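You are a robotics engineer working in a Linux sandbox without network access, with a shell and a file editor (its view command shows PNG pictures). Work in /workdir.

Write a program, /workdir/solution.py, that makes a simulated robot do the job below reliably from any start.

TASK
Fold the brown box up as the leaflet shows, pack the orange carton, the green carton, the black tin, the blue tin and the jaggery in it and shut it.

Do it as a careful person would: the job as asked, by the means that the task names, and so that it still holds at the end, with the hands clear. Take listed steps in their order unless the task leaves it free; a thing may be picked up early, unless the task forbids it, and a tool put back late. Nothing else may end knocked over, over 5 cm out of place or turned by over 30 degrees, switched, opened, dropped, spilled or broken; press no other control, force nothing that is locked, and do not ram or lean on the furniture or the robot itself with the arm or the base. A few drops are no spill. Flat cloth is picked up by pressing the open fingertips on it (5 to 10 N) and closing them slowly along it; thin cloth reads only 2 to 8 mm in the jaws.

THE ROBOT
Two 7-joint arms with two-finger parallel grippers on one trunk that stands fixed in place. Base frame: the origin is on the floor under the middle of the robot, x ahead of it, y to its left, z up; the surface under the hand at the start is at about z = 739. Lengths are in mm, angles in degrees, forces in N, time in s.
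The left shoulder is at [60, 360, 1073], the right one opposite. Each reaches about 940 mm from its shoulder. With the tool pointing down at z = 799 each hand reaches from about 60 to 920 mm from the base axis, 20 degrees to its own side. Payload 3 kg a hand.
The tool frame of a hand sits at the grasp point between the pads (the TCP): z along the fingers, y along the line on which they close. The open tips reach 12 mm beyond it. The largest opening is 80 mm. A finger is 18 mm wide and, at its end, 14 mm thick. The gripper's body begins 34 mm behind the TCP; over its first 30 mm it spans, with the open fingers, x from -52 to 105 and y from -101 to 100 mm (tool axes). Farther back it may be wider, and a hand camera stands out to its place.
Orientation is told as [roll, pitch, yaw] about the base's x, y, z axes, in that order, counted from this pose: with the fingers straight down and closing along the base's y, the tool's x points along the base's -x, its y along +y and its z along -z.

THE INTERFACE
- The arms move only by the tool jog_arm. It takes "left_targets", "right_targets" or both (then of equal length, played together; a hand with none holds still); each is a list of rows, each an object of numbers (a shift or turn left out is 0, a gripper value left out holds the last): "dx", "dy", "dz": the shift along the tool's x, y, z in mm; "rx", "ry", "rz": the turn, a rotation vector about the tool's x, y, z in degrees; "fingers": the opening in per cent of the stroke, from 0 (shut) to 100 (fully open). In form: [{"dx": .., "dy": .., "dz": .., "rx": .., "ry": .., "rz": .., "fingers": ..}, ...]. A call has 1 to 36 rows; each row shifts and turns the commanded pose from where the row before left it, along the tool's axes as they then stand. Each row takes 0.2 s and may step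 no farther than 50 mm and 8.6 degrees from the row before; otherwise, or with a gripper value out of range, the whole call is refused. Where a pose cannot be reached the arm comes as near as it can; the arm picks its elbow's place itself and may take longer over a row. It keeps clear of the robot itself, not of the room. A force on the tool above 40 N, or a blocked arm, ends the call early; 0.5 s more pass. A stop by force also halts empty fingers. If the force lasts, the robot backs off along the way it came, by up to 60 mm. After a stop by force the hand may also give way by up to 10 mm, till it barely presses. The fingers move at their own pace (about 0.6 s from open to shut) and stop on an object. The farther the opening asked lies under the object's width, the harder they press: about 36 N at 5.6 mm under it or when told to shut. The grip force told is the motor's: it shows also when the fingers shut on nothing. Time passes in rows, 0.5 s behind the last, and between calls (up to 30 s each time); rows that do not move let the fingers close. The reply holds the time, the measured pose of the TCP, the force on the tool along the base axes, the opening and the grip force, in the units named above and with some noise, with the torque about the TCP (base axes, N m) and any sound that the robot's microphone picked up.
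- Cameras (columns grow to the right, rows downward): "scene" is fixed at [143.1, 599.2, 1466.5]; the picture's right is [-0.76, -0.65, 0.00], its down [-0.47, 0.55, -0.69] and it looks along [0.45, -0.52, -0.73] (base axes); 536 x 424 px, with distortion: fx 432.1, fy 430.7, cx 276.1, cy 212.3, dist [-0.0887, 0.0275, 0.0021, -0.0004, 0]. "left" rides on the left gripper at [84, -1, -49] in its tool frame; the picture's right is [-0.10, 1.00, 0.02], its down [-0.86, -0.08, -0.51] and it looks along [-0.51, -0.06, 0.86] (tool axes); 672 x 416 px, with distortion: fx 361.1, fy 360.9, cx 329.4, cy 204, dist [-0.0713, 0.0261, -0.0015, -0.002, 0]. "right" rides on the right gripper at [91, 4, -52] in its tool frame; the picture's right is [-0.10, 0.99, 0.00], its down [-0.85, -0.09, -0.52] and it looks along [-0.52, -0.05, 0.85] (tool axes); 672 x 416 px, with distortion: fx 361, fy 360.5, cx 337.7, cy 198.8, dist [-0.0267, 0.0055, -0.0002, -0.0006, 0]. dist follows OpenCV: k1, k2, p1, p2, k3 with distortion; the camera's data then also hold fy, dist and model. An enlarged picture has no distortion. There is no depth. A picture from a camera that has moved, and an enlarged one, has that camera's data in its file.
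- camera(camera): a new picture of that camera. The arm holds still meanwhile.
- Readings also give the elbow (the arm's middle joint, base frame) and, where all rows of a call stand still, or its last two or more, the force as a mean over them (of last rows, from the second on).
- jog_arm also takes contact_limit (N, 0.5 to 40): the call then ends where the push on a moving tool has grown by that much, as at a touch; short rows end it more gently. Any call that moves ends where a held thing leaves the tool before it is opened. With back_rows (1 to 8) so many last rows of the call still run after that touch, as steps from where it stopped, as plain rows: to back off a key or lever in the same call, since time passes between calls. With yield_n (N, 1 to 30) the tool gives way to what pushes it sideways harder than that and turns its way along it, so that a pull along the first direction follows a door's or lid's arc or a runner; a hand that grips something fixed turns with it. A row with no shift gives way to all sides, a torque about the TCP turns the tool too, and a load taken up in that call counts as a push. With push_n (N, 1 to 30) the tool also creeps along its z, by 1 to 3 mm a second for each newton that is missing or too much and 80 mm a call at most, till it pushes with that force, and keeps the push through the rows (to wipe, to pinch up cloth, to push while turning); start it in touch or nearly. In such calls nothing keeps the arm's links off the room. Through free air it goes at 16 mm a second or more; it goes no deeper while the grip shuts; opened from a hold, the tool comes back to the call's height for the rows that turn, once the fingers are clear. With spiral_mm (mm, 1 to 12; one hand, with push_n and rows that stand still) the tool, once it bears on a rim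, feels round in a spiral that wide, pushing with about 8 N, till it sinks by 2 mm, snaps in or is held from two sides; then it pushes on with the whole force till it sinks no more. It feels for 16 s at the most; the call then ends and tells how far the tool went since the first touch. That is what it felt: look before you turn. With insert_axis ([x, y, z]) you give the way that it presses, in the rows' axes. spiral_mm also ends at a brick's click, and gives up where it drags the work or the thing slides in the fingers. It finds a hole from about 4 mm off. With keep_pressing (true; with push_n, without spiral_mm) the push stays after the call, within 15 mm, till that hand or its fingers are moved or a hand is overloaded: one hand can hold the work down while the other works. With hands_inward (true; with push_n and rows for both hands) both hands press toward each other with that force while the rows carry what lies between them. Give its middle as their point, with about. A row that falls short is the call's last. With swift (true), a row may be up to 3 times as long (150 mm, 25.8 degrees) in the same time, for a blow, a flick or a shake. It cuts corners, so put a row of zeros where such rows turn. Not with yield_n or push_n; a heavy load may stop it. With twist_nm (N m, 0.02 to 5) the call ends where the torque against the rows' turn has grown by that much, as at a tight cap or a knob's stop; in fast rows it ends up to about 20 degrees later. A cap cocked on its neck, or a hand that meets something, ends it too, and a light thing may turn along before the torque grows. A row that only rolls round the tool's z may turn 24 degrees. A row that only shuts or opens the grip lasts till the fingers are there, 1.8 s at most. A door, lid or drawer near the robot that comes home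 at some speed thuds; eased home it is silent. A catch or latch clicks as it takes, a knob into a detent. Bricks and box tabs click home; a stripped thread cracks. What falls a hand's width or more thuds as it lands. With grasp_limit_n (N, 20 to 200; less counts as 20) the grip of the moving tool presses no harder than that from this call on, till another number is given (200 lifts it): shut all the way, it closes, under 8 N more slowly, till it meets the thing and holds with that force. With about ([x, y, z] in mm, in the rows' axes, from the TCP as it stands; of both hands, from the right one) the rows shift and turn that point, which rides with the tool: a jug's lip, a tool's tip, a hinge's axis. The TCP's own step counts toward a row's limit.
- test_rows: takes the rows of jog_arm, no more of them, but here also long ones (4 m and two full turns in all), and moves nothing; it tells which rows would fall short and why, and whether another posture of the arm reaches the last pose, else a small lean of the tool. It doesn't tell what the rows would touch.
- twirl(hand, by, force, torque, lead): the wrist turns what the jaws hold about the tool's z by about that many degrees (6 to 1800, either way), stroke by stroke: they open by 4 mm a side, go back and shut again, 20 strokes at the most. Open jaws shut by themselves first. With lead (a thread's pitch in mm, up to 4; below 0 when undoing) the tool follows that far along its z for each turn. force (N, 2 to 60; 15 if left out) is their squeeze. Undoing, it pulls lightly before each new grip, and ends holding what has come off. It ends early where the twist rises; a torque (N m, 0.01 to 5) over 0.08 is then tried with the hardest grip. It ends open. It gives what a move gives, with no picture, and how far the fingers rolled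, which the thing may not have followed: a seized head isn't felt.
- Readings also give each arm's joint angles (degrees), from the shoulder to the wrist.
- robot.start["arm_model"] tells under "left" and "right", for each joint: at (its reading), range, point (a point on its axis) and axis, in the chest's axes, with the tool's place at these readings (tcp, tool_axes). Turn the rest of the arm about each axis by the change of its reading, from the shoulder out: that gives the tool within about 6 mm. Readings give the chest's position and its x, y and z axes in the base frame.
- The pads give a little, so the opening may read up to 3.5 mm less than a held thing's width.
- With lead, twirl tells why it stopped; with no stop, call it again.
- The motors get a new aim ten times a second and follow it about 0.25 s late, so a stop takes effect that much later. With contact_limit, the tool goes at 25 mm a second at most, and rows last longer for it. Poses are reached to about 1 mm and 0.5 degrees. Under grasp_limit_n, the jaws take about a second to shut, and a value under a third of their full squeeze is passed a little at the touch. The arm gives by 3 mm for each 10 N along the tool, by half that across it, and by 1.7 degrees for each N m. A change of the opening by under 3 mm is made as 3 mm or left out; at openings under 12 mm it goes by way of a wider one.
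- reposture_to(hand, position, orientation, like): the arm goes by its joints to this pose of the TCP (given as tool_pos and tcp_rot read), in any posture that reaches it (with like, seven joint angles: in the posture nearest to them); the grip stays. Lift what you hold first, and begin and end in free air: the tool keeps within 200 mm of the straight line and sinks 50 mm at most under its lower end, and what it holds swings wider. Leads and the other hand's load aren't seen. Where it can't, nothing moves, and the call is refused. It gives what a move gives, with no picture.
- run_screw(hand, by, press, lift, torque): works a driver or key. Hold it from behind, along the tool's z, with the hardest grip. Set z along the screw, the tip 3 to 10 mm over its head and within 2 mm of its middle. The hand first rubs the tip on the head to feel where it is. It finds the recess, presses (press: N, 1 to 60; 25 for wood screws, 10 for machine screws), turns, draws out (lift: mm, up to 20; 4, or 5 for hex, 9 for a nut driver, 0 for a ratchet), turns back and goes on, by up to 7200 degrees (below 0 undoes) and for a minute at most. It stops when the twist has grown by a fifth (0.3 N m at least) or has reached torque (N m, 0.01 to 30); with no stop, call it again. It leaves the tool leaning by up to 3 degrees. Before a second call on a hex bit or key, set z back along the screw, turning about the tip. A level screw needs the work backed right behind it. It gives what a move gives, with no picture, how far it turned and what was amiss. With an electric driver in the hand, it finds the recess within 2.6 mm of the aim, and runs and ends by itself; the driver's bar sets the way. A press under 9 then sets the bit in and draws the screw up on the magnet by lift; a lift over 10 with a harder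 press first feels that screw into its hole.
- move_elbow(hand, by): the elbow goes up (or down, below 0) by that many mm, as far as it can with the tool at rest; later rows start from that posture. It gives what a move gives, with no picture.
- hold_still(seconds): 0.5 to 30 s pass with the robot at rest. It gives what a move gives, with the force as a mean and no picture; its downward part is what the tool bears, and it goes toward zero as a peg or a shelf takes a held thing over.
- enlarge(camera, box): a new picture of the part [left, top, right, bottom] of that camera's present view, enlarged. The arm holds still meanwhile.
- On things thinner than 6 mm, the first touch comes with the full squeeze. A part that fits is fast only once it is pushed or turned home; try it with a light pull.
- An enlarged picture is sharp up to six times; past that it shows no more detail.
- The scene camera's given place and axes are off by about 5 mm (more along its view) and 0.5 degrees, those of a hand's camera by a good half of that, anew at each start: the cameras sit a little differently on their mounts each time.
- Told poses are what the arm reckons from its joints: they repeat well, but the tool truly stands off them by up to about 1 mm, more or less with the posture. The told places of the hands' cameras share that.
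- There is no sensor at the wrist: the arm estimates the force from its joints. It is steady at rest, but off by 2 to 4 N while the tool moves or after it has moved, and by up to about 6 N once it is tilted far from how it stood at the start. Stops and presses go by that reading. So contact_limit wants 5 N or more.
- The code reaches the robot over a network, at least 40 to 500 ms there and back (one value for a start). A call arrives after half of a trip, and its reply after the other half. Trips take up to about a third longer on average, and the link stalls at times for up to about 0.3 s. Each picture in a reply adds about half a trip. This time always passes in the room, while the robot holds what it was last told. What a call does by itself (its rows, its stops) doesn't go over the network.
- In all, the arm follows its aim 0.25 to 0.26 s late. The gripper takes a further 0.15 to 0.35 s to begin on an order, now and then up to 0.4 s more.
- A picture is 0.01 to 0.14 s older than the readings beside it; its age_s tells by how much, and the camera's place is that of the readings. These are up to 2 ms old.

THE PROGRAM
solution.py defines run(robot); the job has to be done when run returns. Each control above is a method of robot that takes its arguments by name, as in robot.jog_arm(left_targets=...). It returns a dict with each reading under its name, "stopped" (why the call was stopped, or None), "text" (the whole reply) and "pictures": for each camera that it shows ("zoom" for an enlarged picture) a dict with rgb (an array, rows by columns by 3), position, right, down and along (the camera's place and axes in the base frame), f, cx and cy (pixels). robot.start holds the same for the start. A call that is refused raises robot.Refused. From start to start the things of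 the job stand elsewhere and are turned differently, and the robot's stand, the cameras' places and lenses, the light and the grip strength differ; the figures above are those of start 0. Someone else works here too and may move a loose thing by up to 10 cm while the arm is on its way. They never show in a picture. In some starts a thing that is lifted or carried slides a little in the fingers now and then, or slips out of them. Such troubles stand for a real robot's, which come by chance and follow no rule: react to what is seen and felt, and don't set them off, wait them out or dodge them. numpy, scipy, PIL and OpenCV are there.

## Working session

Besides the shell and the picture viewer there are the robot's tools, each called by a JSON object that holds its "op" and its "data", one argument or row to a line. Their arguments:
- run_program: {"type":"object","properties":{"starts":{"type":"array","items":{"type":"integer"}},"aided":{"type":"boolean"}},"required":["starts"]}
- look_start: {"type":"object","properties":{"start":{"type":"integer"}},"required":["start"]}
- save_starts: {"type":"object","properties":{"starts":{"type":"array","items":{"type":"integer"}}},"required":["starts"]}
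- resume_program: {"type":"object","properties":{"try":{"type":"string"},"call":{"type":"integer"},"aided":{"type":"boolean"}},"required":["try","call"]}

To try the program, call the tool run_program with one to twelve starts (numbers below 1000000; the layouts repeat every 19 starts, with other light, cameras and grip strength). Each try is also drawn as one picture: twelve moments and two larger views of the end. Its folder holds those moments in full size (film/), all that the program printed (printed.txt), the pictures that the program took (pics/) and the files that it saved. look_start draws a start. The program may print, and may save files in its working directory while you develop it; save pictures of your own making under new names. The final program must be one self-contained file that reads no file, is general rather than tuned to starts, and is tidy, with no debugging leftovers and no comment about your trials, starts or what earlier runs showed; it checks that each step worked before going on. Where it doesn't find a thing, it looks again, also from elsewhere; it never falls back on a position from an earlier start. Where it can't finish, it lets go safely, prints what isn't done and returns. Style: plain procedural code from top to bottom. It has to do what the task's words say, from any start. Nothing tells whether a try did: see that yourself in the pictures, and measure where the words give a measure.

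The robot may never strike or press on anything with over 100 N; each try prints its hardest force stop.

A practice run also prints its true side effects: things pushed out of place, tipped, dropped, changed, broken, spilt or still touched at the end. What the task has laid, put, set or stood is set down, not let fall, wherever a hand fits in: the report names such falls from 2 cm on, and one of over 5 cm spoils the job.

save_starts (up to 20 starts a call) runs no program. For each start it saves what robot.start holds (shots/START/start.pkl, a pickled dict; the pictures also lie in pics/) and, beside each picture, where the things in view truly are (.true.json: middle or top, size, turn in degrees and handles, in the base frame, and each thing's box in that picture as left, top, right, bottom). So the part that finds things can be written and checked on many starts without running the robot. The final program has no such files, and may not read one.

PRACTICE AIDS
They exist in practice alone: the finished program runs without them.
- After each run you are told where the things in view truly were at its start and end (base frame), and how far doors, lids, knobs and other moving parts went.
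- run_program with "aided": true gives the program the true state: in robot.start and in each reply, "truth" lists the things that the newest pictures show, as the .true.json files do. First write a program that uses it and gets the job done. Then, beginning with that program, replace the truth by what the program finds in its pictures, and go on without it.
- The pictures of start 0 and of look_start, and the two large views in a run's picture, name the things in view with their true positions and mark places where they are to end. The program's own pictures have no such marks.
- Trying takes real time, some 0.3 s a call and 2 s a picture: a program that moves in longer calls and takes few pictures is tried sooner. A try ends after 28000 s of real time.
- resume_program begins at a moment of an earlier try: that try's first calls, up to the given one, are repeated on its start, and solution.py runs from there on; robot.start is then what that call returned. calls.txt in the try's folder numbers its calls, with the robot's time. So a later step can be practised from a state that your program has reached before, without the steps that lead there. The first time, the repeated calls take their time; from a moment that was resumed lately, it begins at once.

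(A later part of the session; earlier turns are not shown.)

```bash
cd /workdir && cat src/a_motion.py src/b_vision.py
```

```text
"""Folds the mailer box in the leaflet's order, packs the five things into it and shuts it.

Places are in mm in the box's frame: the origin lies on the table under the middle of the box's floor,
x points to its right side, y toward the lid, z up. s is -1 for the left and +1 for the right hand or side.
A pose is (position, axes, opening); an opening of None leaves the fingers as they are.
"""
import contextlib
import functools
import re

import cv2
import numpy as np
from scipy import ndimage
from scipy.optimize import least_squares
from scipy.spatial.distance import cdist
from scipy.spatial.transform import Rotation

LEFT, RIGHT = -1, 1
HAND = {LEFT: 'left', RIGHT: 'right'}
FRONT, BACK = -1, 1
END = {FRONT: 'front', BACK: 'back'}
DOWN = np.diag([-1.0, 1.0, -1.0])
TIP = 12.2                                          # the fingertips' reach beyond the TCP
UPRIGHT_POSTURE = {LEFT: [-93, 28, 85, 142, -42, 44, -56], RIGHT: [-19, 20, 51, 128, -23, 42, -52]}  # joint angles that keep the elbows apart
LEVEL_POSTURE = [20, 55, -15, 95, 100, 100, 75]     # joint angles for a hand that points across the box
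LOOKOUTS = np.array([(140, 50, 280), (190, 20, 380), (220, 100, 310)])   # where the hands stand to look at the box

SETTING_TIME = 8                                    # how long a crease is held bent, so that it takes a set
LID_SLOPE = 55                                      # how steep the lid stands while its wings are bent

STAND_FRONT = 210                                   # how far the robot's own stand reaches ahead
MAP_MIDDLE, MAP_CELLS, MAP_PITCH = (600, 130), 100, 5
WORKING_PLACE, WORKING_LEEWAY = (475, 160, -76), (55, 50, 7)    # x, y and turn at which both arms reach all of the box
RIGHT_HALF = np.array([620, -220])                  # the middle of the table before the right arm
HANDS_ROOM = np.array([(168, -60, 0), (168, 0, 0), (168, 70, 0), (155, -140, 0), (155, 140, 0), (-180, 325, 0), (70, 320, 0)])

# Usual sizes, and the girth at some heights over the foot.
CARTON = dict(round=False, length=70.5, width=42.5, girths={0: 1, 20: 1})
TIN = dict(round=True, length=44, width=44, girths={0: 1, 20: 1})
LUMP = dict(round=True, length=52.5, width=52.5, girths={0: 1, 12: 1, 20: 0.73})
# Colours against the card's, as shade, red over green and blue over green, with their spreads.
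THINGS = {'orange carton': dict(CARTON, tint=(-0.22, 0.36, -0.5), spread=(0.35, 0.11, 0.45)),
          'green carton': dict(CARTON, tint=(-0.32, -0.7, -0.27), spread=(0.35, 0.22, 0.22)),
          'black tin': dict(TIN, tint=(-0.9, -0.13, 0.2), spread=(0.4, 0.07, 0.17)),
          'blue tin': dict(TIN, tint=(-0.27, -0.65, 0.84), spread=(0.35, 0.27, 0.22)),
          'jaggery': dict(LUMP, tint=(-0.68, 0.07, 0.13), spread=(0.28, 0.07, 0.13))}
IN_SHADOW = np.array([2, 1, 1])                     # how much wider the spreads are inside the box
ON_BOARD, ELSEWHERE = 8, 3                          # heights on which a thing lies

PLACE = ('x', 'y', 'yaw')
# How the panels stand that the front's tabs lock.
LOCKED = {'front wall': 90, 'wall top': 83, 'inner wall': 96, 'left front ear': 90, 'right front ear': 90}
DIRECTIONS = 12
FAINT_EDGE = 0.012

state = {'mounts': {s: np.zeros(6) for s in HAND}, 'settled': ['z']}


# ---------------------------------------------------------------- geometry

def vec(*values):
    return np.array(values, float)


def sind(angle):
    return np.sin(np.radians(angle))


def cosd(angle):
    return np.cos(np.radians(angle))


def turn(axis, angle):
    return cv2.Rodrigues(vec(*axis) * np.radians(angle))[0]


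def rx(angle):
    return turn((1, 0, 0), angle)


def ry(angle):
    return turn((0, 1, 0), angle)


def rz(angle):
    return turn((0, 0, 1), angle)


def ramp(first, last, step):
    return np.linspace(first, last, int(np.ceil(abs(last - first) / step)) + 1)


def at(place, axes, point=(0, 0, 0), opening=None):
    """The pose that puts a point of the tool at a place."""
    return vec(*place) - axes @ vec(*point), axes, opening


def about(pivot, rotation, pose):
    return vec(*pivot) + rotation @ (pose[0] - vec(*pivot)), rotation @ pose[1], pose[2]


def shifted(pose, x=0, y=0, z=0):
    return pose[0] + vec(x, y, z), pose[1], pose[2]


def with_opening(pose, opening):
    return pose[0], pose[1], opening


def outward(s, lean=0):
    """Axes of a hand that points down and closes along y, with its camera and its lean to side s."""
    return ry(s * lean) @ rz(90 + 90 * s) @ DOWN


def on_face(angle, radius):
    """Along and across the flat card: a point on the outer face of a panel that is bent by angle."""
    return radius * cosd(angle) + 1.5 * sind(angle), radius * sind(angle) - 1.5 * cosd(angle)


def shoulder(s):
    return vec(60, -360 * s)


def to_base(pose):
    return state['origin'] + rz(state['yaw']) @ pose[0], rz(state['yaw']) @ pose[1], pose[2]


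def to_box(pose):
    return rz(-state['yaw']) @ (pose[0] - state['origin']), rz(-state['yaw']) @ pose[1], pose[2]


# ---------------------------------------------------------------- motion

def require(condition, trouble):
    if not condition:
        raise RuntimeError(trouble)


def call(control, **arguments):
    try:
        reply = getattr(state['robot'], control)(**arguments)
    except state['robot'].Refused as refusal:
        raise RuntimeError(f'{control} was refused: {refusal}') from refusal
    if 'left_tool_pos' in reply:
        state['reply'] = reply
    state['clicks'] += sum(line.count('click') for line in reply['text'].split('\n') if line.startswith('heard'))
    return reply


def reading(s, name):
    return np.array(state['reply'][HAND[s] + '_' + name], float)


def measured(s):
    axes = Rotation.from_euler('xyz', reading(s, 'tcp_rot'), degrees=True).as_matrix() @ DOWN
    return to_box((reading(s, 'tool_pos'), axes, None))


def aim(s):
    return to_box(state['aim'][s])


def cut_up(ways, step, swing):
    """Cuts the ways of the hands into equally many short steps."""
    steps, now = {s: [] for s in ways}, {s: aim(s) for s in ways}
    for k in range(max(map(len, ways.values()))):
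        goal = {s: way[min(k, len(way) - 1)] for s, way in ways.items()}
        shift = {s: goal[s][0] - now[s][0] for s in ways}
        spin = {s: Rotation.from_matrix(now[s][1].T @ goal[s][1]).as_rotvec(degrees=True) for s in ways}
        count = 1 + int(max(max(np.linalg.norm(shift[s]) / step, np.linalg.norm(spin[s]) / swing) for s in ways) * 0.999)
        for s in ways:
            steps[s] += [(now[s][0] + shift[s] * part, now[s][1] @ turn(spin[s], part), goal[s][2])
                         for part in np.arange(1, count + 1) / count]
        now = goal
    return steps


def as_rows(start, steps):
    rows = []
    for (place, axes, _), (next_place, next_axes, opening) in zip([start] + steps, steps):
        change = np.r_[axes.T @ (next_place - place), Rotation.from_matrix(axes.T @ next_axes).as_rotvec(degrees=True)]
        rows.append(dict(zip(('dx', 'dy', 'dz', 'rx', 'ry', 'rz'), change.tolist())))
        if opening is not None:
            rows[-1]['fingers'] = float(np.clip(opening / 0.8, 0, 100))
    return rows


def move_hands(ways, step=40, swing=8, rewind=1, **options):
    """Moves the hands along their ways. Returns False where a touch that was asked for, or a lost load, ended the move.

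    Where card slips from between the fingers, the hands take up their ways again rewind steps earlier.
    """
    ways = {s: way if isinstance(way, list) else [way] for s, way in ways.items()}
    for _ in range(30):
        ways = cut_up(ways, step, swing)
        count = max(map(len, ways.values()))
        reply = call('jog_arm', **{HAND[s] + '_targets': as_rows(aim(s), ways[s][:36]) for s in ways}, **options)
        short = re.findall(r'(\w+) hand out of reach.*row (\d+).*short by ([\d.]+) mm and ([\d.]+) deg', reply['text'])
        done = min(int(short[0][1]) if short else 36, count)
        for s in ways:
            state['aim'][s] = to_base(ways[s][done - 1])
        for hand, _, distance, angle in short:
            s = LEFT if hand == 'left' else RIGHT
            state['aim'][s] = to_base(measured(s))
            require(float(distance) < 15 and float(angle) < 12, 'a pose is out of reach')
        if reply['stopped']:
            # A stop makes both hands give way, so the hand at rest is sent back to its place too.
            for s in HAND:
                ways.setdefault(s, [with_opening(aim(s), None)] * count)
                state['aim'][s] = to_base(measured(s))
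            slipped = 'left the tool' in reply['stopped']
            require(slipped or 'contact_limit' in options, reply['stopped'])
            if rewind is None or not slipped:
                return False
            done = min(int(re.search(r'row (\d+)', reply['stopped'] + ' row 36').group(1)), done)
            done, rewind = max(0, done - rewind), rewind // 2
        if done == count:
            return True
        ways = {s: way[done:] for s, way in ways.items()}
    raise RuntimeError('a move keeps being cut short')


def move(s, way, **options):
    return move_hands({s: way}, **options)


def set_fingers(s, opening, **options):
    move(s, with_opening(aim(s), opening), **options)
    return float(reading(s, 'opening'))


def wait(seconds):
    call('hold_still', seconds=seconds)


def repose(s, pose, posture):
    """Takes the arm by its joints to a pose in free air. Where it finds no way, it tries from higher up and partly turned."""
    place, axes, _ = to_base(pose)
    angles = Rotation.from_matrix(axes @ DOWN).as_euler('xyz', degrees=True)
    for _ in range(4):
        with contextlib.suppress(RuntimeError):
            call('reposture_to', hand=HAND[s], position=place.tolist(), orientation=angles.tolist(), like=posture)
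            state['aim'][s] = to_base(pose)
            return
        spin = Rotation.from_matrix(pose[1] @ aim(s)[1].T).as_rotvec(degrees=True)
        move(s, shifted(about(aim(s)[0], turn(spin, 0.4), aim(s)), z=25))
    raise RuntimeError('the arm finds no way into its posture')


def raised(pose, height):
    return shifted(pose, z=max(0, height - pose[0][2]))


def reach(s, pose, height=110):
    """Goes up, across at a safe height and slowly down to a pose."""
    move(s, [raised(with_opening(aim(s), None), height), raised(pose, height)])
    move(s, pose, step=15)


def take_posture(s, posture=None):
    """Takes a hand beside the box, pointing down, and swings its elbow outward."""
    beside = to_box((vec(520, state['origin'][1] - s * 240, state['origin'][2] + 170), rz(-80) @ outward(s), 80))
    move(s, (beside[0], aim(s)[1], 80) if aim(s)[1][2, 2] > -0.5 else beside)
    repose(s, beside, posture or UPRIGHT_POSTURE[s])


def withdraw(s):
    """Lifts a hand out of the work and takes it to where its camera overlooks the box."""
    here = with_opening(aim(s), None)
    if here[0][2] < 270:
        move(s, [shifted(here, z=10), shifted(here, z=25), raised(shifted(here, z=25), 130)])
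        take_posture(s)
        move(s, [raised(aim(s), 240), (LOOKOUTS[0] * (s, 1, 1), outward(s), 80)])


def let_go():
    """Sets down what is held and draws both hands back out of the work, the one that pinches the card last."""
    for s in sorted(HAND, key=lambda s: -reading(s, 'opening')):
        opening = reading(s, 'opening')
        state['aim'][s] = to_base(measured(s))
        if opening > 30 and reading(s, 'finger_force') > 8:
            move(s, shifted(aim(s), z=15 - aim(s)[0][2]), step=5, rewind=None, contact_limit=8)
        place, axes, _ = aim(s)
        if opening > 1:
            set_fingers(s, opening + 25 if axes[2, 2] < -0.8 else 80, grasp_limit_n=200)
        if place[2] < 270:
            move(s, (place - 110 * axes[:, 2], axes, None), step=8)


def attempt(action, *arguments):
    """Runs an action and lets go where it goes wrong. Either way, the caller looks what has come of it."""
    try:
        action(*arguments)
    except RuntimeError:
        let_go()


# ---------------------------------------------------------------- pictures

def ridges(energy, across, along):
    """How strongly a line runs through each pixel, for each of DIRECTIONS directions."""
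    y, x = np.mgrid[-9:10, -9:10]
    maps = []
    for angle in np.arange(DIRECTIONS) * 180 / DIRECTIONS:
        side = (y * cosd(angle) - x * sind(angle)) / across
        bell = np.exp(-(side ** 2 + ((x * cosd(angle) + y * sind(angle)) / along) ** 2) / 2)
        kernel = bell * ((side ** 2 * bell).sum() / bell.sum() - side ** 2)
        maps.append(cv2.filter2D(energy, -1, kernel / kernel[kernel > 0].sum()))
    return np.maximum(maps, 0)


def direction_of(tangents):
    return np.rint(np.arctan2(tangents[..., 1], tangents[..., 0]) / np.pi * DIRECTIONS).astype(int) % DIRECTIONS


def edge_energy(rgb):
    shades = cv2.GaussianBlur(np.log(rgb + 25), (0, 0), 0.6)
    slopes = cv2.Sobel(shades, -1, 1, 0) ** 2 + cv2.Sobel(shades, -1, 0, 1) ** 2
    return np.nan_to_num(np.sqrt(slopes.mean(axis=2)) / 8)


def as_view(s, picture):
    """A hand camera's picture with its edges marked, and with the hand's own fingers blanked out."""
    view = dict(picture, hand=s, rgb=np.full(np.shape(picture['rgb']), np.nan, np.float32))
    view['rgb'][1:-1, 1:-1] = picture['rgb'][1:-1, 1:-1]
    place, axes, _ = to_base(measured(s))
    for k in (-1, 1):
        finger = [(x, k * (reading(s, 'opening') / 2 + y), z) for x in (-11, 11) for y, z in ((-3, 14), (18, 14), (-3, -25), (34, -25))]
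        cv2.fillConvexPoly(view['rgb'], cv2.convexHull(project(view, place + finger @ axes.T).astype(np.int32)), (np.nan,) * 3)
    view['energy'] = edge_energy(view['rgb'])
    view['ridges'] = ridges(view['energy'], 1.8, 4)
    view['rgb'] = cv2.GaussianBlur(view['rgb'], (9, 9), 0.8)
    return view


def look_from(poses, **options):
    move_hands(poses, **options)
    return [as_view(s, call('camera', camera=HAND[s])['pictures'][HAND[s]]) for s in poses]


def camera_pose(view):
    """The camera's place and axes, corrected for how it truly sits on its mount."""
    error = state['mounts'][view['hand']]
    axes = np.array([view['right'], view['down'], view['along']], float).T
    return view['position'] + axes @ error[:3], axes @ turn(error[3:], 1)


def project(view, points):
    """Columns and rows of points in the base frame; far outside the picture for what lies beside or behind the camera."""
    eye, axes = camera_pose(view)
    local = (points - eye) @ axes
    x, y = (local[..., k] / np.maximum(local[..., 2], 1) for k in (0, 1))
    k1, k2, p1, p2, k3 = view.get('dist', np.zeros(5))
    r2 = np.minimum(x * x + y * y, 2)
    stretch = 1 + r2 * (k1 + r2 * (k2 + r2 * k3))
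    return np.stack([view['cx'] + view['f'] * (x * stretch + 2 * p1 * x * y + p2 * (r2 + 2 * x * x)),
                     view['cy'] + view.get('fy', view['f']) * (y * stretch + 2 * p2 * x * y + p1 * (r2 + 2 * y * y))], axis=-1)


def in_picture(view, pixels):
    columns, rows = np.moveaxis(np.clip(pixels, 0, np.subtract(view['energy'].shape[::-1], 1)).astype(int), -1, 0)
    return np.isfinite(view['rgb'][rows, columns, 0])


def level_grid(middle, z, cells, pitch):
    """Points of a level square in the base frame; its columns run along x and its rows along y."""
    rows, columns = np.mgrid[-cells:cells + 1, -cells:cells + 1] * pitch
    return np.stack([middle[0] + columns, middle[1] + rows, np.full(rows.shape, z)], axis=-1)


def from_above(view, image, grid, outside=0):
    pixels = np.clip(project(view, grid), -100, 5000).astype(np.float32)
    return cv2.remap(image, pixels, None, cv2.INTER_LINEAR, borderValue=(outside,) * 3)


def certainty(ridge):
    return ridge ** 2 / (ridge ** 2 + FAINT_EDGE ** 2)


def line_scores(maps, offsets, tangents, rim):
    """For each cell of ridge maps, less a rim, how well an outline matches that is laid about that cell."""
    size = len(maps[0]) - 2 * rim
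    score = np.zeros((size, size), np.float32)
    for (column, row, _), direction in zip(np.rint(offsets).astype(int) + rim, direction_of(tangents)):
        score += maps[direction, row:row + size, column:column + size]
    return score


def edge_profiles(view, points, tangents, offsets):
    """The pixels of an edge's points, the picture's directions across it and the ridge at some offsets across it."""
    pixels = project(view, points)
    along = project(view, points + tangents) - pixels
    across = along[:, ::-1] * (-1, 1) / (np.linalg.norm(along, axis=1, keepdims=True) + 1e-9)
    spots = pixels[:, None] + across[:, None] * np.asarray(offsets)[:, None]
    layers = np.broadcast_to(direction_of(along)[:, None], spots.shape[:2])
    return pixels, across, ndimage.map_coordinates(view['ridges'], [layers, spots[..., 1], spots[..., 0]], order=1)


# ---------------------------------------------------------------- the box's shape

def cut_pattern():
    """Each panel's parent and its outline on the flat blank, which begins and ends on its crease."""
    def mirrored(*half):
        return list(half) + [(-x, y) for x, y in half[::-1]]

    panels = {'floor': (None, mirrored((91.5, -79), (91.5, 79))),
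              'front wall': ('floor', mirrored((93, -79), (93, -128.8))),
              'wall top': ('front wall', mirrored((90, -128.8), (90, -135.3))),
              'inner wall': ('wall top', mirrored((88.5, -135.3), (88.5, -183.6), (68, -183.6), (68, -186.5), (33.5, -186.5), (33.5, -183.6))),
              'back wall': ('floor', mirrored((91.3, 79), (91.3, 129.2))),
              'lid': ('back wall', mirrored((87, 129.2), (87, 277.3))),
              'lid flap': ('lid', mirrored((81, 277.3), (69.7, 318.5)))}
    wing = np.array([(87, 137), (94, 138), (103, 143.5), (111.5, 152), (120, 165), (128, 182.5), (128, 255), (87, 271)])
    ear = np.array([(94.5, 75.8), (94.5, 135), (129.7, 135), (139.4, 116), (139.4, 75.8)])
    for s, side in HAND.items():
        panels[side + ' side'] = 'floor', np.array([(91.5, -75.8), (141.7, -75.8), (141.7, 75.8), (91.5, 75.8)]) * (s, 1)
        panels[side + ' front ear'] = side + ' side', ear * (s, -1)
        panels[side + ' back ear'] = side + ' side', ear * (s, 1)
        panels[side + ' lid wing'] = 'lid', wing * (s, 1)
    return {name: (parent, np.array([(x, y, 1.5) for x, y in outline])) for name, (parent, outline) in panels.items()}


def chart_cell(points):
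    """Where points of the flat blank lie in its chart of half millimetres."""
    return np.clip(np.rint(points[..., :2] * 2 + 400), 0, 1099).astype(np.int32)


@functools.cache
def box_model():
    """The panels with their creases, a chart that tells the panel at each point, and points along all edges."""
    panels, chart, edges = [], np.full((1100, 1100), 255, np.uint8), []
    for index, (name, (parent, outline)) in enumerate(cut_pattern().items()):
        cv2.fillPoly(chart, [chart_cell(outline)], index)
        sense = np.sign(cv2.contourArea(outline[:, :2].astype(np.float32), oriented=True))
        for k, (first, last) in enumerate(zip(np.roll(outline, 1, axis=0), outline)):
            length = np.linalg.norm(last - first)
            tangent, count = sense * (last - first) / length, int(length / 9)
            if k == 0:
                panels.append((name, parent, first, tangent))
            edges += [(index, k == 0, first + (last - first) * (n + 0.5) / count, tangent) for n in range(count)]
    owner, crease, points, tangents = map(np.array, zip(*edges))
    beyond = chart_cell(points + np.cross(tangents, (0, 0, 0.8)))
    used = (owner > 0) & (crease | (chart[beyond[:, 1], beyond[:, 0]] == 255))
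    return panels, chart, owner[used], crease[used], points[used], tangents[used]


def panel_frames(box):
    """The turn and the shift that take each panel from the flat blank to its place in the base frame."""
    frames = {None: (rz(box['yaw']), vec(box['x'], box['y'], box['z']))}
    for name, parent, pivot, axis in box_model()[0]:
        axes = frames[parent][0] @ turn(axis, box.get(name, 0))
        frames[name] = axes, frames[parent][1] + (frames[parent][0] - axes) @ pivot
    return map(np.array, zip(*list(frames.values())[1:]))


def box_edges(box, views):
    """For each view, the points and the directions of the box's edges as its camera sees them."""
    panels, _, owner, crease, flat, tangents = box_model()
    axes, shifts = panel_frames(box)
    half = vec(*[box.get(panel[0], 0) for panel in panels])[owner, None] / 2
    points = np.einsum('nij,nj->ni', axes[owner], flat) + shifts[owner]
    tangents, normals = np.einsum('nij,nj->ni', axes[owner], tangents), axes[owner, :, 2]
    outwards = np.cross(tangents, normals)
    for view in views:
        rays = camera_pose(view)[0] - points
        near_face = np.sign((rays * normals).sum(axis=1)) * ((rays * outwards).sum(axis=1) < 0)
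        yield points + 1.5 * np.where(crease[:, None], sind(half) * outwards - cosd(half) * normals, near_face[:, None] * normals), tangents


def showing(box, view, points):
    """Which of the edges' points are neither hidden by a panel nor on a crease too flat to show."""
    panels, chart, owner, crease = box_model()[:4]
    axes, shifts = panel_frames(box)
    starts = (points - shifts[:, None]) @ axes
    rays = (camera_pose(view)[0] - points) @ axes
    part = (1.5 - starts[..., 2]) / (rays[..., 2] + 1e-9)
    cells = chart_cell(starts + part[..., None] * rays)
    hidden = (part > 0.001) & (part < 1) & (chart[cells[..., 1], cells[..., 0]] == np.arange(len(panels))[:, None])
    bent = vec(*[box.get(panel[0], 0) for panel in panels])[owner] > 40
    return in_picture(view, project(view, points)) & ~hidden.any(axis=0) & (bent | ~crease)


def sightings(box, views):
    """For each view, the pixels of the edge points that should show, and how surely each is there in the picture."""
    for view, (points, tangents) in zip(views, box_edges(box, views)):
        seen = showing(box, view, points)
        pixels, _, profiles = edge_profiles(view, points[seen], tangents[seen], (-1.5, 0, 1.5))
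        yield pixels, certainty((profiles * (0.6, 1, 0.6)).max(axis=1))


def edge_marks(box, views):
    return np.concatenate([marks for _, marks in sightings(box, views)])


def merit(box, views):
    """How much of the pictures a box explains. Edges that fall together in a picture count once."""
    return sum(((marks - 0.35) / np.exp(-cdist(pixels, pixels, 'sqeuclidean') / 60).sum(axis=1)).sum()
               for pixels, marks in sightings(box, views))


def search_box(box, views, span, swing):
    """The place within span and the turn within swing at which the box's level edges match the pictures best."""
    pitch, rim = 2.5, 140
    cells = int(span / pitch)
    home = vec(box['x'], box['y'], box['z'])
    samples = []
    for view, (points, tangents) in zip(views, box_edges(box, views)):
        seen = (showing(box, view, points) | ~in_picture(view, project(view, points))) & (np.abs(tangents[:, 2]) < 0.4)
        levels = np.rint((points[:, 2] - home[2] - 2) / 8)
        for level in np.unique(levels[seen]):
            chosen = seen & (levels == level)
            if chosen.sum() > 5:
                grid = level_grid(home, points[chosen, 2].mean(), cells + rim, pitch)
                maps = certainty(ridges(from_above(view, cv2.GaussianBlur(view['energy'], (0, 0), 1), grid), 1.4, 3))
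                samples.append((maps, (points[chosen] - home) / pitch, tangents[chosen]))
    best = -1, box
    for angle in ramp(-swing, swing, 1):
        score = sum(line_scores(maps, offsets @ rz(angle).T, tangents @ rz(angle).T, rim) for maps, offsets, tangents in samples)
        _, top, _, (column, row) = cv2.minMaxLoc(score)
        if top > best[0]:
            best = top, dict(box, x=home[0] + (column - cells) * pitch, y=home[1] + (row - cells) * pitch, yaw=box['yaw'] + angle)
    return best[1]


def fit_box(box, views, free, spans=(5, 3, 2), cameras=()):
    """Draws the box's edges onto those in the pictures by its free values, and by the named cameras' mounts."""
    def unpack(values):
        state['mounts'].update(zip(cameras, values[len(free):].reshape(-1, 6)))
        return dict(box, **dict(zip(free, values)))

    def misses(values):
        edges = box_edges(unpack(values), views)
        gaps = np.concatenate([((project(view, points[seen]) - targets) * pull).sum(axis=1)
                               for view, (points, _), (seen, targets, pull) in zip(views, edges, matches)])
        return np.r_[span / 2 * np.arctan(2 * gaps / span), (values - usual) / leeway]

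    values = np.concatenate([[box[name] for name in free]] + [state['mounts'][s] for s in cameras])
    usual = np.r_[values[:len(free)], np.zeros(6 * len(cameras))]
    leeway = np.r_[np.full(len(free), 6), (8, 8, 8, 1, 1, 1) * len(cameras)]
    for span in spans:
        offsets, matches, guess = ramp(-span, span, 0.25), [], unpack(values)
        for view, (points, tangents) in zip(views, box_edges(guess, views)):
            seen = showing(guess, view, points)
            pixels, across, profiles = edge_profiles(view, points[seen], tangents[seen], offsets)
            peaks = profiles.max(axis=1, keepdims=True)
            crests = np.maximum(profiles - 0.7 * peaks, 1e-9)
            weights = certainty(peaks) * (peaks > profiles[:, [0, -1]].max(axis=1, keepdims=True))
            matches.append((seen, pixels + across * (crests @ offsets / crests.sum(axis=1))[:, None], across * weights))
        values = least_squares(misses, values, x_scale=leeway, max_nfev=6).x
    return unpack(values)
```

```bash
cd /workdir && cat src/c_things.py src/d_place.py src/e_tray.py
```

```text
# ---------------------------------------------------------------- the shapes of the things to pack

def tint_of(rgb):
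    red, green, blue = np.moveaxis(np.log(rgb + 10), -1, 0)
    return np.stack([(red + green + blue) / 3, red - green, blue - green], axis=-1)


def silhouette(thing, view, z):
    """A thing's outline as a camera sees it against the level z: points from the thing's middle, and their directions."""
    if thing['round']:
        normals = np.array([rz(angle)[:, 0] for angle in range(0, 360, 10)])
        rim = normals * thing['width'] / 2
    else:
        sides = [(rz(angle), part) for angle in (0, 90, 180, 270) for part in np.linspace(-0.85, 0.85, 9)]
        normals = np.array([axes[:, 0] for axes, _ in sides]) @ rz(-thing['yaw'])
        rim = np.array([axes @ (1, part, 0) for axes, part in sides]) * (thing['length'] / 2, thing['width'] / 2, 0) @ rz(-thing['yaw'])
    eye = camera_pose(view)[0] - (*thing['place'], z)
    rays = np.array([rim * girth + (0, 0, state['origin'][2] + thing['level'] + height - z) for height, girth in thing['girths'].items()]) - eye
    cast = eye - rays * eye[2] / rays[..., 2:]
    return cast[(cast * normals).sum(axis=2).argmax(axis=0), np.arange(len(rim))], normals @ rz(90)


def thing_maps(thing, view, grid, pitch):
    """On a level grid: how like a thing the colour is, and ridge maps in which the bounds of that colour count most."""
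    plan = from_above(view, view['rgb'], grid, np.nan)
    seen = np.isfinite(plan[..., 0])
    misfit = np.fmin(np.linalg.norm((tint_of(plan) - state['card'] - thing['tint']) / thing['spread'], axis=-1), 3.5).astype(np.float32)
    unlettered = cv2.morphologyEx(misfit, cv2.MORPH_OPEN, cv2.getStructuringElement(cv2.MORPH_ELLIPSE, (12 // pitch + 1,) * 2))
    bounds = np.clip(ndimage.morphological_gradient(unlettered, 8 // pitch + 1), 0.4, 1)
    return seen, np.exp(-unlettered ** 4 / 30), np.where(seen, certainty(ridges(edge_energy(plan), 1.5, 2.5) / 2) * bounds, 0.3)


def match_thing(thing, views, span, pitch, choices):
    """The place within span and the choice of its other values at which a thing's outline and colour match best."""
    def placed(shape):
        outlines = [silhouette(shape, view, z) for view in views]
        score = likeness * np.mean([line_scores(ridge, np.clip(points / pitch, -rim, rim), tangents, rim) / len(points)
                                    for ridge, (points, tangents) in zip(maps, outlines)], axis=0)
        _, best, _, (column, row) = cv2.minMaxLoc(score)
        return dict(shape, found_at=grid[row + rim, column + rim, :2], match=best)

    rim, z = 60 // pitch, state['origin'][2] + thing['level'] + 10
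    grid = level_grid(thing['place'], z, span // pitch + rim, pitch)
    seen, likeness, maps = zip(*[thing_maps(thing, view, grid, pitch) for view in views])
    likeness = cv2.blur(sum(likeness) / sum(seen).clip(1), (30 // pitch,) * 2)[rim:-rim, rim:-rim]
    thing = placed(thing)
    for name, values in choices:
        if name == 'width' or not thing['round']:
            thing = max((placed(dict(thing, **{name: value})) for value in values), key=lambda shape: shape['match'])
    return dict(thing, place=thing['found_at'])


def spot_thing(name, views, place, level, span):
    return match_thing(dict(THINGS[name], name=name, place=place, level=level, yaw=0), views, span, 2, [('yaw', range(0, 180, 6))])


def fit_thing(thing, views):
    sizes = [(size, THINGS[thing['name']][size] * ramp(0.92, 1.08, 0.02)) for size in ('width', 'length')]
    thing = match_thing(thing, views, 14, 1, ([('yaw', thing['yaw'] + ramp(-6, 6, 1))] + sizes) * 2)
    return dict(thing, length=thing['width']) if thing['round'] else thing


# ---------------------------------------------------------------- finding the box

def adopt(box):
    state.update(box=box, origin=vec(box['x'], box['y'], box['z']), yaw=(box['yaw'] + 240) % 360 - 240)


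def post(x, y, height, heading):
    """A hand that points down with shut fingers, at a place of the base frame and a height over the table."""
    return to_box((vec(x, y, state['origin'][2] + height), rz(heading) @ DOWN, 0))


def look_at_blank(height=250):
    x, y = np.clip(to_base((vec(0, 60, 0), DOWN, None))[0][:2], (470, 100), (600, 240))
    return look_from({s: post(x, y - 165 * s, height, 90 * s) for s in HAND})


def touch_blank():
    """The table's height, by a touch on the blank's floor."""
    x, y, _ = to_base((vec(0, 50, 0), DOWN, None))[0]
    move(RIGHT, post(450, -250, 300, 0))
    reach(LEFT, post(x, y, 30, -90))
    require(not move(LEFT, post(x, y, -5, -90), step=3, contact_limit=7), 'the blank is not under the hand')
    height = reading(LEFT, 'tool_pos')[2] - TIP - 3.3
    move(LEFT, post(x, y, 150, -90))
    return height


def find_blank():
    """Finds the flat blank, and from its known shape the table's height and how the cameras sit."""
    for shift in (0, 50, -40):
        state['mounts'] = {s: np.zeros(6) for s in HAND}
        views = look_from({s: post(430 + shift, 175 - 155 * s, 310, 0) for s in HAND})
        views += look_from({s: post(520 + shift, 110 - 240 * s, 450, 90 * s) for s in HAND})
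        box = fit_box(search_box(state['box'], views, 280, 180), views, PLACE + ('z',), (14, 9, 5, 3, 2), HAND)
        if edge_marks(box, views).mean() > 0.7:
            adopt(box)
            views += look_at_blank()
            adopt(fit_box(box, views, PLACE + ('z',), (9, 5, 3, 2), HAND))
            if min(edge_marks(state['box'], [view]).mean() for view in views) > 0.6:
                adopt(fit_box(dict(state['box'], z=touch_blank()), views, PLACE, (5, 3, 2, 2), HAND))
                floor = level_grid(state['origin'], state['origin'][2], 12, 5)
                state['card'] = np.nanmedian([tint_of(from_above(view, view['rgb'], floor, np.nan))
                                              for view in views if view['hand'] == RIGHT], axis=(0, 1, 2))
                return views
    raise RuntimeError('the flat box is not to be found')


def read_box(guesses, views, wanted):
    """The box as the pictures show it, starting from some guesses. The wanted panels may stand at any angle up to their most."""
    def best(boxes):
        return max(boxes, key=lambda box: merit(box, views))

    def refined(box):
        box = fit_box(box, views, PLACE, (14, 9, 5))
        for name, (_, _, most) in wanted.items():
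            box[name] = max(range(-45, most, 3), key=lambda angle: merit({**box, name: angle}, views) - 0.04 * abs(angle - box.get(name, 0)))
        return fit_box(box, views, [name for name in box if name not in state['settled']], (9, 5, 3, 2))

    box = best(map(refined, guesses))
    if edge_marks(box, views).mean() < 0.85:
        box = best([box] + [refined(search_box(guess, views, 120, 40)) for guess in guesses])
    return box


def survey(wanted):
    """Takes the hands clear and sees how the box lies, in doubt from several places.

    Returns the panels that do not stand as wanted, each between a least and a most angle about a usual one.
    """
    for s in (RIGHT, LEFT):
        withdraw(s)
    views, expected = [], {name: usual for name, (_, usual, _) in wanted.items()}
    for lookout in LOOKOUTS:
        views += look_from({s: (lookout * (s, 1, 1), outward(s), 80) for s in HAND})
        box = read_box([dict(state['box'], **expected), state['box']], views, wanted)
        amiss = [name for name, (least, _, most) in wanted.items() if not least <= box[name] <= most]
        clear = edge_marks(box, views).mean() > 0.62
        if clear and not amiss:
            break
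    require(clear, 'the box is not to be made out')
    adopt(box)
    return amiss


# ---------------------------------------------------------------- the working place

def map_table(views):
    """The room to the nearest thing at each cell of the table's map, and the table's near edge as a point and its inward direction."""
    def step(axis, span, weights):
        return np.abs(np.ma.median(np.roll(plans, span, axis) - np.roll(plans, -span, axis), axis=0).filled(0)) @ weights

    grid = level_grid(MAP_MIDDLE, state['origin'][2], MAP_CELLS, MAP_PITCH)
    cells = chart_cell((grid - state['origin']) @ rz(state['yaw']))
    off_blank = MAP_PITCH * ndimage.distance_transform_edt(box_model()[1][cells[..., 1], cells[..., 0]] == 255)
    plans = np.ma.masked_invalid([tint_of(from_above(view, view['rgb'], grid, np.nan)) for view in views])
    plans[:, (off_blank < 8) | (grid[..., 0] < STAND_FRONT + 15)] = np.ma.masked

    # The wood's grain changes the colour only narrowly, the table's edge does so widely too.
    contrast = np.minimum(step(2, 1, (0.5, 1, 1)), step(2, 3, (0.5, 1, 1)))
    lines = [(vec(x, state['origin'][1], 0), rz(angle)) for x in ramp(STAND_FRONT, state['origin'][0] - 30, 3) for angle in ramp(-30, 30, 0.6)]
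    along = ramp(-450, 450, 10)[:, None]
    place, axes = max(lines, key=lambda line: np.clip(map_value(contrast, line[0] + along * line[1][:, 1]), 0.1, 0.4).sum())

    steps = np.hypot(step(1, 1, (1, 0.2, 0.2)), step(2, 1, (1, 0.2, 0.2)))
    parts, _ = ndimage.label((steps > 0.22) & ((grid - place) @ axes[:, 0] > 20), np.ones((3, 3)))
    outlines = 1.0 * (parts > 0) * (np.bincount(parts.ravel())[parts] > 20)
    behind = np.max([map_value(outlines, state['origin'] + part * (grid - state['origin'])) for part in ramp(0.1, 1, 0.008)], axis=0)
    taken = (ndimage.grey_closing(behind, 7) > 0.5) | (grid[..., 0] < STAND_FRONT - 20)
    return MAP_PITCH * (ndimage.distance_transform_edt(~taken) - ndimage.distance_transform_edt(taken)), (place, axes[:, 0])


def map_value(chart, points):
    columns, rows = np.moveaxis((points[..., :2] - MAP_MIDDLE) / MAP_PITCH + MAP_CELLS, -1, 0)
    return ndimage.map_coordinates(chart, [rows, columns], order=1, mode='nearest')


def inside_edge(x, y):
    """How far a place of the box's frame lies inside the table's near edge."""
    return (to_base(at((x, y, 0), DOWN))[0] - state['edge'][0]) @ state['edge'][1]


def plan_slide(room, edge):
    """A way for the blank to its working place, as rows of x, y and turn, that keeps it on the table and off other things."""
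    def placed(way, points):
        return np.array([points @ rz(yaw).T + (x, y, 0) for x, y, yaw in way])

    def faults(values):
        way = values.reshape(-1, 3)
        inside = (placed(way, vec((0, -72, 0), (0, 60, 0))) - edge[0]) @ edge[1]
        stretch = {s: np.linalg.norm(way[-1, :2] - shoulder(s)) for s in HAND}
        off = (way[-1] - WORKING_PLACE + (0, 0, np.interp(stretch[RIGHT], (670, 750), (0, 8)))) / WORKING_LEEWAY
        return np.r_[0.15 * (np.diff(np.vstack([start, way]), axis=0) * (1, 1, 4)).ravel(),
                     0.5 * np.maximum(28 - map_value(room, placed(way, outline)).min(axis=1), 0),
                     np.maximum((30, 60) - inside, 0).ravel(),
                     np.maximum(14 - map_value(room, placed(way[-1:], HANDS_ROOM)), 0).ravel(),
                     0.3 * max(70 - inside[-1, 0], 0), 0.6 * max(425 - stretch[LEFT], 0), 0.5 * max(stretch[RIGHT] - 700, 0),
                     10 * off, 15 * off ** 3]

    start, outline = vec(*state['origin'][:2], state['yaw']), box_model()[4]
    return least_squares(faults, np.linspace(start, WORKING_PLACE, 13)[1:].ravel(), max_nfev=60).x.reshape(-1, 3)


def drag_blank(way):
    """Sets two fingertips into the slots of the floor and draws the blank along a way, as far as the wrist turns."""
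    side = 1 if state['yaw'] < -5 else -1
    way = [(x, y, yaw) for x, y, yaw in way if side > 0 or yaw > -28]
    place, axes, opening = at((0, -72.35, -4), rx(-30 * side) @ rz(90 * side) @ DOWN, (-9, 0, TIP), 72)
    move(RIGHT, post(450, -250, 300, 60))
    reach(LEFT, (place + (0, 0, 12), axes, opening))
    move(LEFT, (place, axes, opening), step=2)
    move(LEFT, [to_box((vec(x, y, state['origin'][2]) + rz(yaw) @ place, rz(yaw) @ axes, opening)) for x, y, yaw in way], step=7, swing=2)
    move(LEFT, [shifted(aim(LEFT), z=10), shifted(aim(LEFT), z=130)])
    adopt(dict(state['box'], **dict(zip(PLACE, way[-1]))))


def lay_out_blank():
    """Finds the blank and slides it to where both hands reach all of it."""
    room, state['edge'] = map_table(find_blank())
    goals = []
    for tolerance in range(7, 15):
        before, way = state['box'], plan_slide(room, state['edge'])
        goals.append(way[-1])
        if any(np.abs((goal - (*state['origin'][:2], state['yaw'])) * (1, 1, 3)).max() < tolerance for goal in goals):
            survey({})
            return
        attempt(drag_blank, way)
        views = look_at_blank()
        box = read_box([before, state['box']], views, {})
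        if edge_marks(box, views).mean() > 0.7:
            adopt(box)
        else:
            find_blank()
    raise RuntimeError('the blank does not slide')


# ---------------------------------------------------------------- folding the tray

def heel(s, x, y, z, lean, opening=60):
    """The outer edge of the fingertips at a place on side s."""
    return at((s * x, y, z), outward(s, lean), (9, 0, TIP), opening)


def toe(s, x, y, z, lean, up=0):
    """The inner flank of the fingers, so far up from their tips, at a place on side s."""
    return at((s * x, y, z), outward(s, lean), (-9, 0, TIP - up), 60)


def hold_down(s, x, y, lean=15):
    reach(s, heel(s, x, y, 12, lean, 75))
    move(s, heel(s, x, y, -2.5, lean, 75), step=2)


def crease_right_side():
    """Holds the right side down and lifts the blank by its left edge, so that the right side stays a little raised."""
    def edge(angle, radius, z=0):
        return at((91.5 - radius * cosd(angle), 15, z + radius * sind(angle)), ry(-2.5) @ rz(90) @ DOWN, (0, 35, TIP), 70)

    hold_down(RIGHT, 118, 15)
    reach(LEFT, edge(0, 243, 15))
    move(LEFT, [edge(0, 243, 5), edge(0, 239), edge(0, 234), edge(0, 227)])
    move(LEFT, [edge(angle, 227) for angle in ramp(1, 36, 1)])
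    wait(5)
    move(LEFT, [edge(angle, 227) for angle in ramp(35, 10, 2)] + [edge(10, 245)])


def crease_left_side():
    """Holds the left side down and lifts the blank by its raised right edge."""
    def edge(angle):
        return toe(RIGHT, 228 * cosd(angle) - 91.5, 15, 228 * sind(angle), min(4.5 + 2.4 * angle, 34 - 0.4 * angle), min(5 + angle, 12))

    hold_down(LEFT, 118, 15)
    reach(RIGHT, heel(RIGHT, 168, 15, 1.5, 12))
    move(RIGHT, [edge(angle) for angle in (3, 4, 6, 8, *ramp(10, 50, 4))], step=12)
    wait(5)
    move(RIGHT, [edge(angle) for angle in ramp(50, 10, 4)] + [heel(RIGHT, 180, 15, 36, 20)])
    withdraw(LEFT)


def fold_side(s):
    """Bends a side well past upright, so that it springs back to upright."""
    def push(angle):
        up = min(13, 6.5 + angle / 10)
        radius, up, lead = (50.2, up, 2) if angle < 65 else (50.2 - up, 0, 0)
        x, z = on_face(angle, radius)
        return toe(s, 91.5 + x - lead, 0, 1.5 + z, np.interp(angle, (15, 35, 90, 140), (12, 25, 25, 15)), up)

    hold_down(-s, 45, 10 - 10 * s)
    reach(s, heel(s, 168, 0, 1.5, 12))
    move(s, [push(angle) for angle in ramp(15, 160, 5)], step=8)
    wait(SETTING_TIME)
    move(s, [push(angle) for angle in ramp(160, 70, 10)] + [heel(s, 150, 0, 40, 20)])


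def fold_ear(s, end):
    """Sweeps an ear inward with shut fingers."""
    corners = np.array([(x, k * y, z) for x in (-9, 9) for k in (-1, 1) for y, z in ((14, TIP), (19, -10))])

    def push(angle):
        along, normal = vec(-s * sind(angle), end * cosd(angle), 0), vec(s * cosd(angle), end * sind(angle), 0)
        lean = np.interp(angle, (-30, 20, 60, 120), (14 * (hand == s), 14, 14, 0))
        axes = ry(s * lean) @ rx(np.interp(angle, (0, 60, 90, 120), (0, 10, 10, 0)) * (end < 0)) @ outward(hand)
        body = corners @ axes.T
        place = (vec(s * 91.5, end * 75.8, np.interp(angle, (0, 90, 130), (7, 8, 12)) - body[:, 2].min())
                 + (np.interp(angle, (20, 90), (52, 42)) - TIP * axes[:, 2] @ along) * along + (1.5 - (body @ normal).min()) * normal)
        return place, axes, 0

    first, last = min(state['box'][f'{HAND[s]} {END[end]} ear'], 0) - 20, 156 + end
    hand = s if end > 0 or np.linalg.norm(state['origin'][:2] - shoulder(LEFT)) > 470 and state['origin'][0] > 505 else RIGHT
    if hand == RIGHT:
        hold_down(LEFT, 108, 200)
    else:
        take_side(-43 * end, 16, 5 * (end > 0))
    move(hand, (vec(hand * 100, end * 130, 130), outward(hand), 0))
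    reach(hand, push(first), 72)
    move(hand, [push(angle) for angle in ramp(first, last, 7)])
    wait(SETTING_TIME)
    move(hand, [push(angle) for angle in ramp(last, 70, 12)] + [shifted(push(70), z=55), shifted(push(70), x=90 * (hand != s), z=60)])
    withdraw(hand)
    if hand == LEFT:
        set_fingers(RIGHT, 40)


def side_grip(y, z, roll, pitch=0, opening=0):
    """The right hand on the right side wall, with the box tipped forward by pitch."""
    return about((0, -80, 0.5), rx(pitch), at((91.5, y, z), rx(roll) @ rz(-90) @ DOWN, (0, 0, TIP), opening))


def take_side(*grip):
    reach(RIGHT, raised(side_grip(*grip, opening=40), 28))
    move(RIGHT, side_grip(*grip, opening=40), step=1.5)
    require(set_fingers(RIGHT, 0) > 1, 'the side wall is not between the fingers')


def crease_front():
    """Tips the box forward over the front crease, well away from the table's edge, so that the front wall stays a little raised."""
    grip = (-42, 9, 0)
    tipping = [shifted(side_grip(*grip, pitch), y=max(0, 50 - inside_edge(0, -80))) for pitch in ramp(0, 42, 6)]
    take_side(*grip)
    move(RIGHT, tipping, step=8)
    wait(5)
    move(RIGHT, tipping[::-1] + [side_grip(*grip)], step=8)
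    set_fingers(RIGHT, 40)


def raise_front():
    """Lifts the front wall upright and bends its upper half inward."""
    def push(y, z, roll, up=0):
        return at((53, y, z), rx(roll) @ outward(RIGHT), (0, 25, TIP - up), 50)

    def lift(angle):
        radius = np.interp(angle, (40, 70), (103, 106))
        return push(-79 - radius * cosd(angle) - 1.5 * sind(angle), radius * sind(angle),
                    np.interp(angle, (50, 90), (18, 5)), np.clip((radius * sind(angle) - 6) / 0.95, 0, 15))

    def bend(angle):
        return push(-80.5 + 38 * sind(angle), 52 + 36 * cosd(angle), 5)

    reach(RIGHT, push(-205, 6, 18))
    move(RIGHT, [lift(angle) for angle in ramp(10, 90, 4)] + [bend(angle) for angle in ramp(10, 90, 10)], step=8)
    wait(3)
    move(RIGHT, [bend(angle) for angle in ramp(80, 30, 10)] + [push(-110, 80, 5), push(-125, 75, 5), push(-125, 115, 5)])


def spanning(x, front, rear):
    """The right hand with the tips of its pads at two places, each given by y and z."""
    y, z = vec(*rear) - front
    opening = np.hypot(y, z)
    return at((x, *rear), rx(np.degrees(np.arctan2(z, y))) @ outward(RIGHT), (0, -opening / 2, TIP), opening)


def roll_front():
    """Rolls the inner wall down over the ears and presses its tabs into their slots."""
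    def roll(angle):
        y, z = on_face(angle, np.interp(angle, (0, 66), (32, 46)))
        return spanning(51, (-81.5, min(36, 51.3 - z)), (y - 72.5, 51.3 - z))

    def draw(y):
        z = np.interp(y, (-62, -56), (14.5, 10.5))
        return spanning(51, (-87, z), (y, z))

    def astride(z, opening):
        return at((51, -81, z), outward(RIGHT), (0, 0, TIP), opening)

    approach = [spanning(51, (y - 40, z - 19), (y, z)) for y, z in ((-150, 62), (-110, 63), (-80, 64), (-60, 63), (-42, 57))]
    state['clicks'] = 0
    reach(RIGHT, approach[0], 125)
    move(RIGHT, approach + [roll(angle) for angle in ramp(0, 66, 4)], step=5)
    # Squeezed from both sides the wall cannot ride up on its tabs, so the inner finger alone draws it over the floor.
    move(RIGHT, [draw(y) for y in ramp(-56, -75, 0.6)])
    for _ in range(4):
        set_fingers(RIGHT, 0, grasp_limit_n=20)
        move(RIGHT, astride(2.5, 0), step=1.5)
        set_fingers(RIGHT, 16, grasp_limit_n=200)
        move(RIGHT, astride(15, 16), step=1.5)
        if state['clicks'] >= 2:
            break
    move(RIGHT, astride(50, 60), step=4)
    require(state['clicks'] >= 2, 'the tabs did not click home')


def fold_front():
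    hold_down(LEFT, 45, 100, 18)
    if state['box'].get('wall top', 0) + state['box'].get('inner wall', 0) < 35:
        raise_front()
    roll_front()
```

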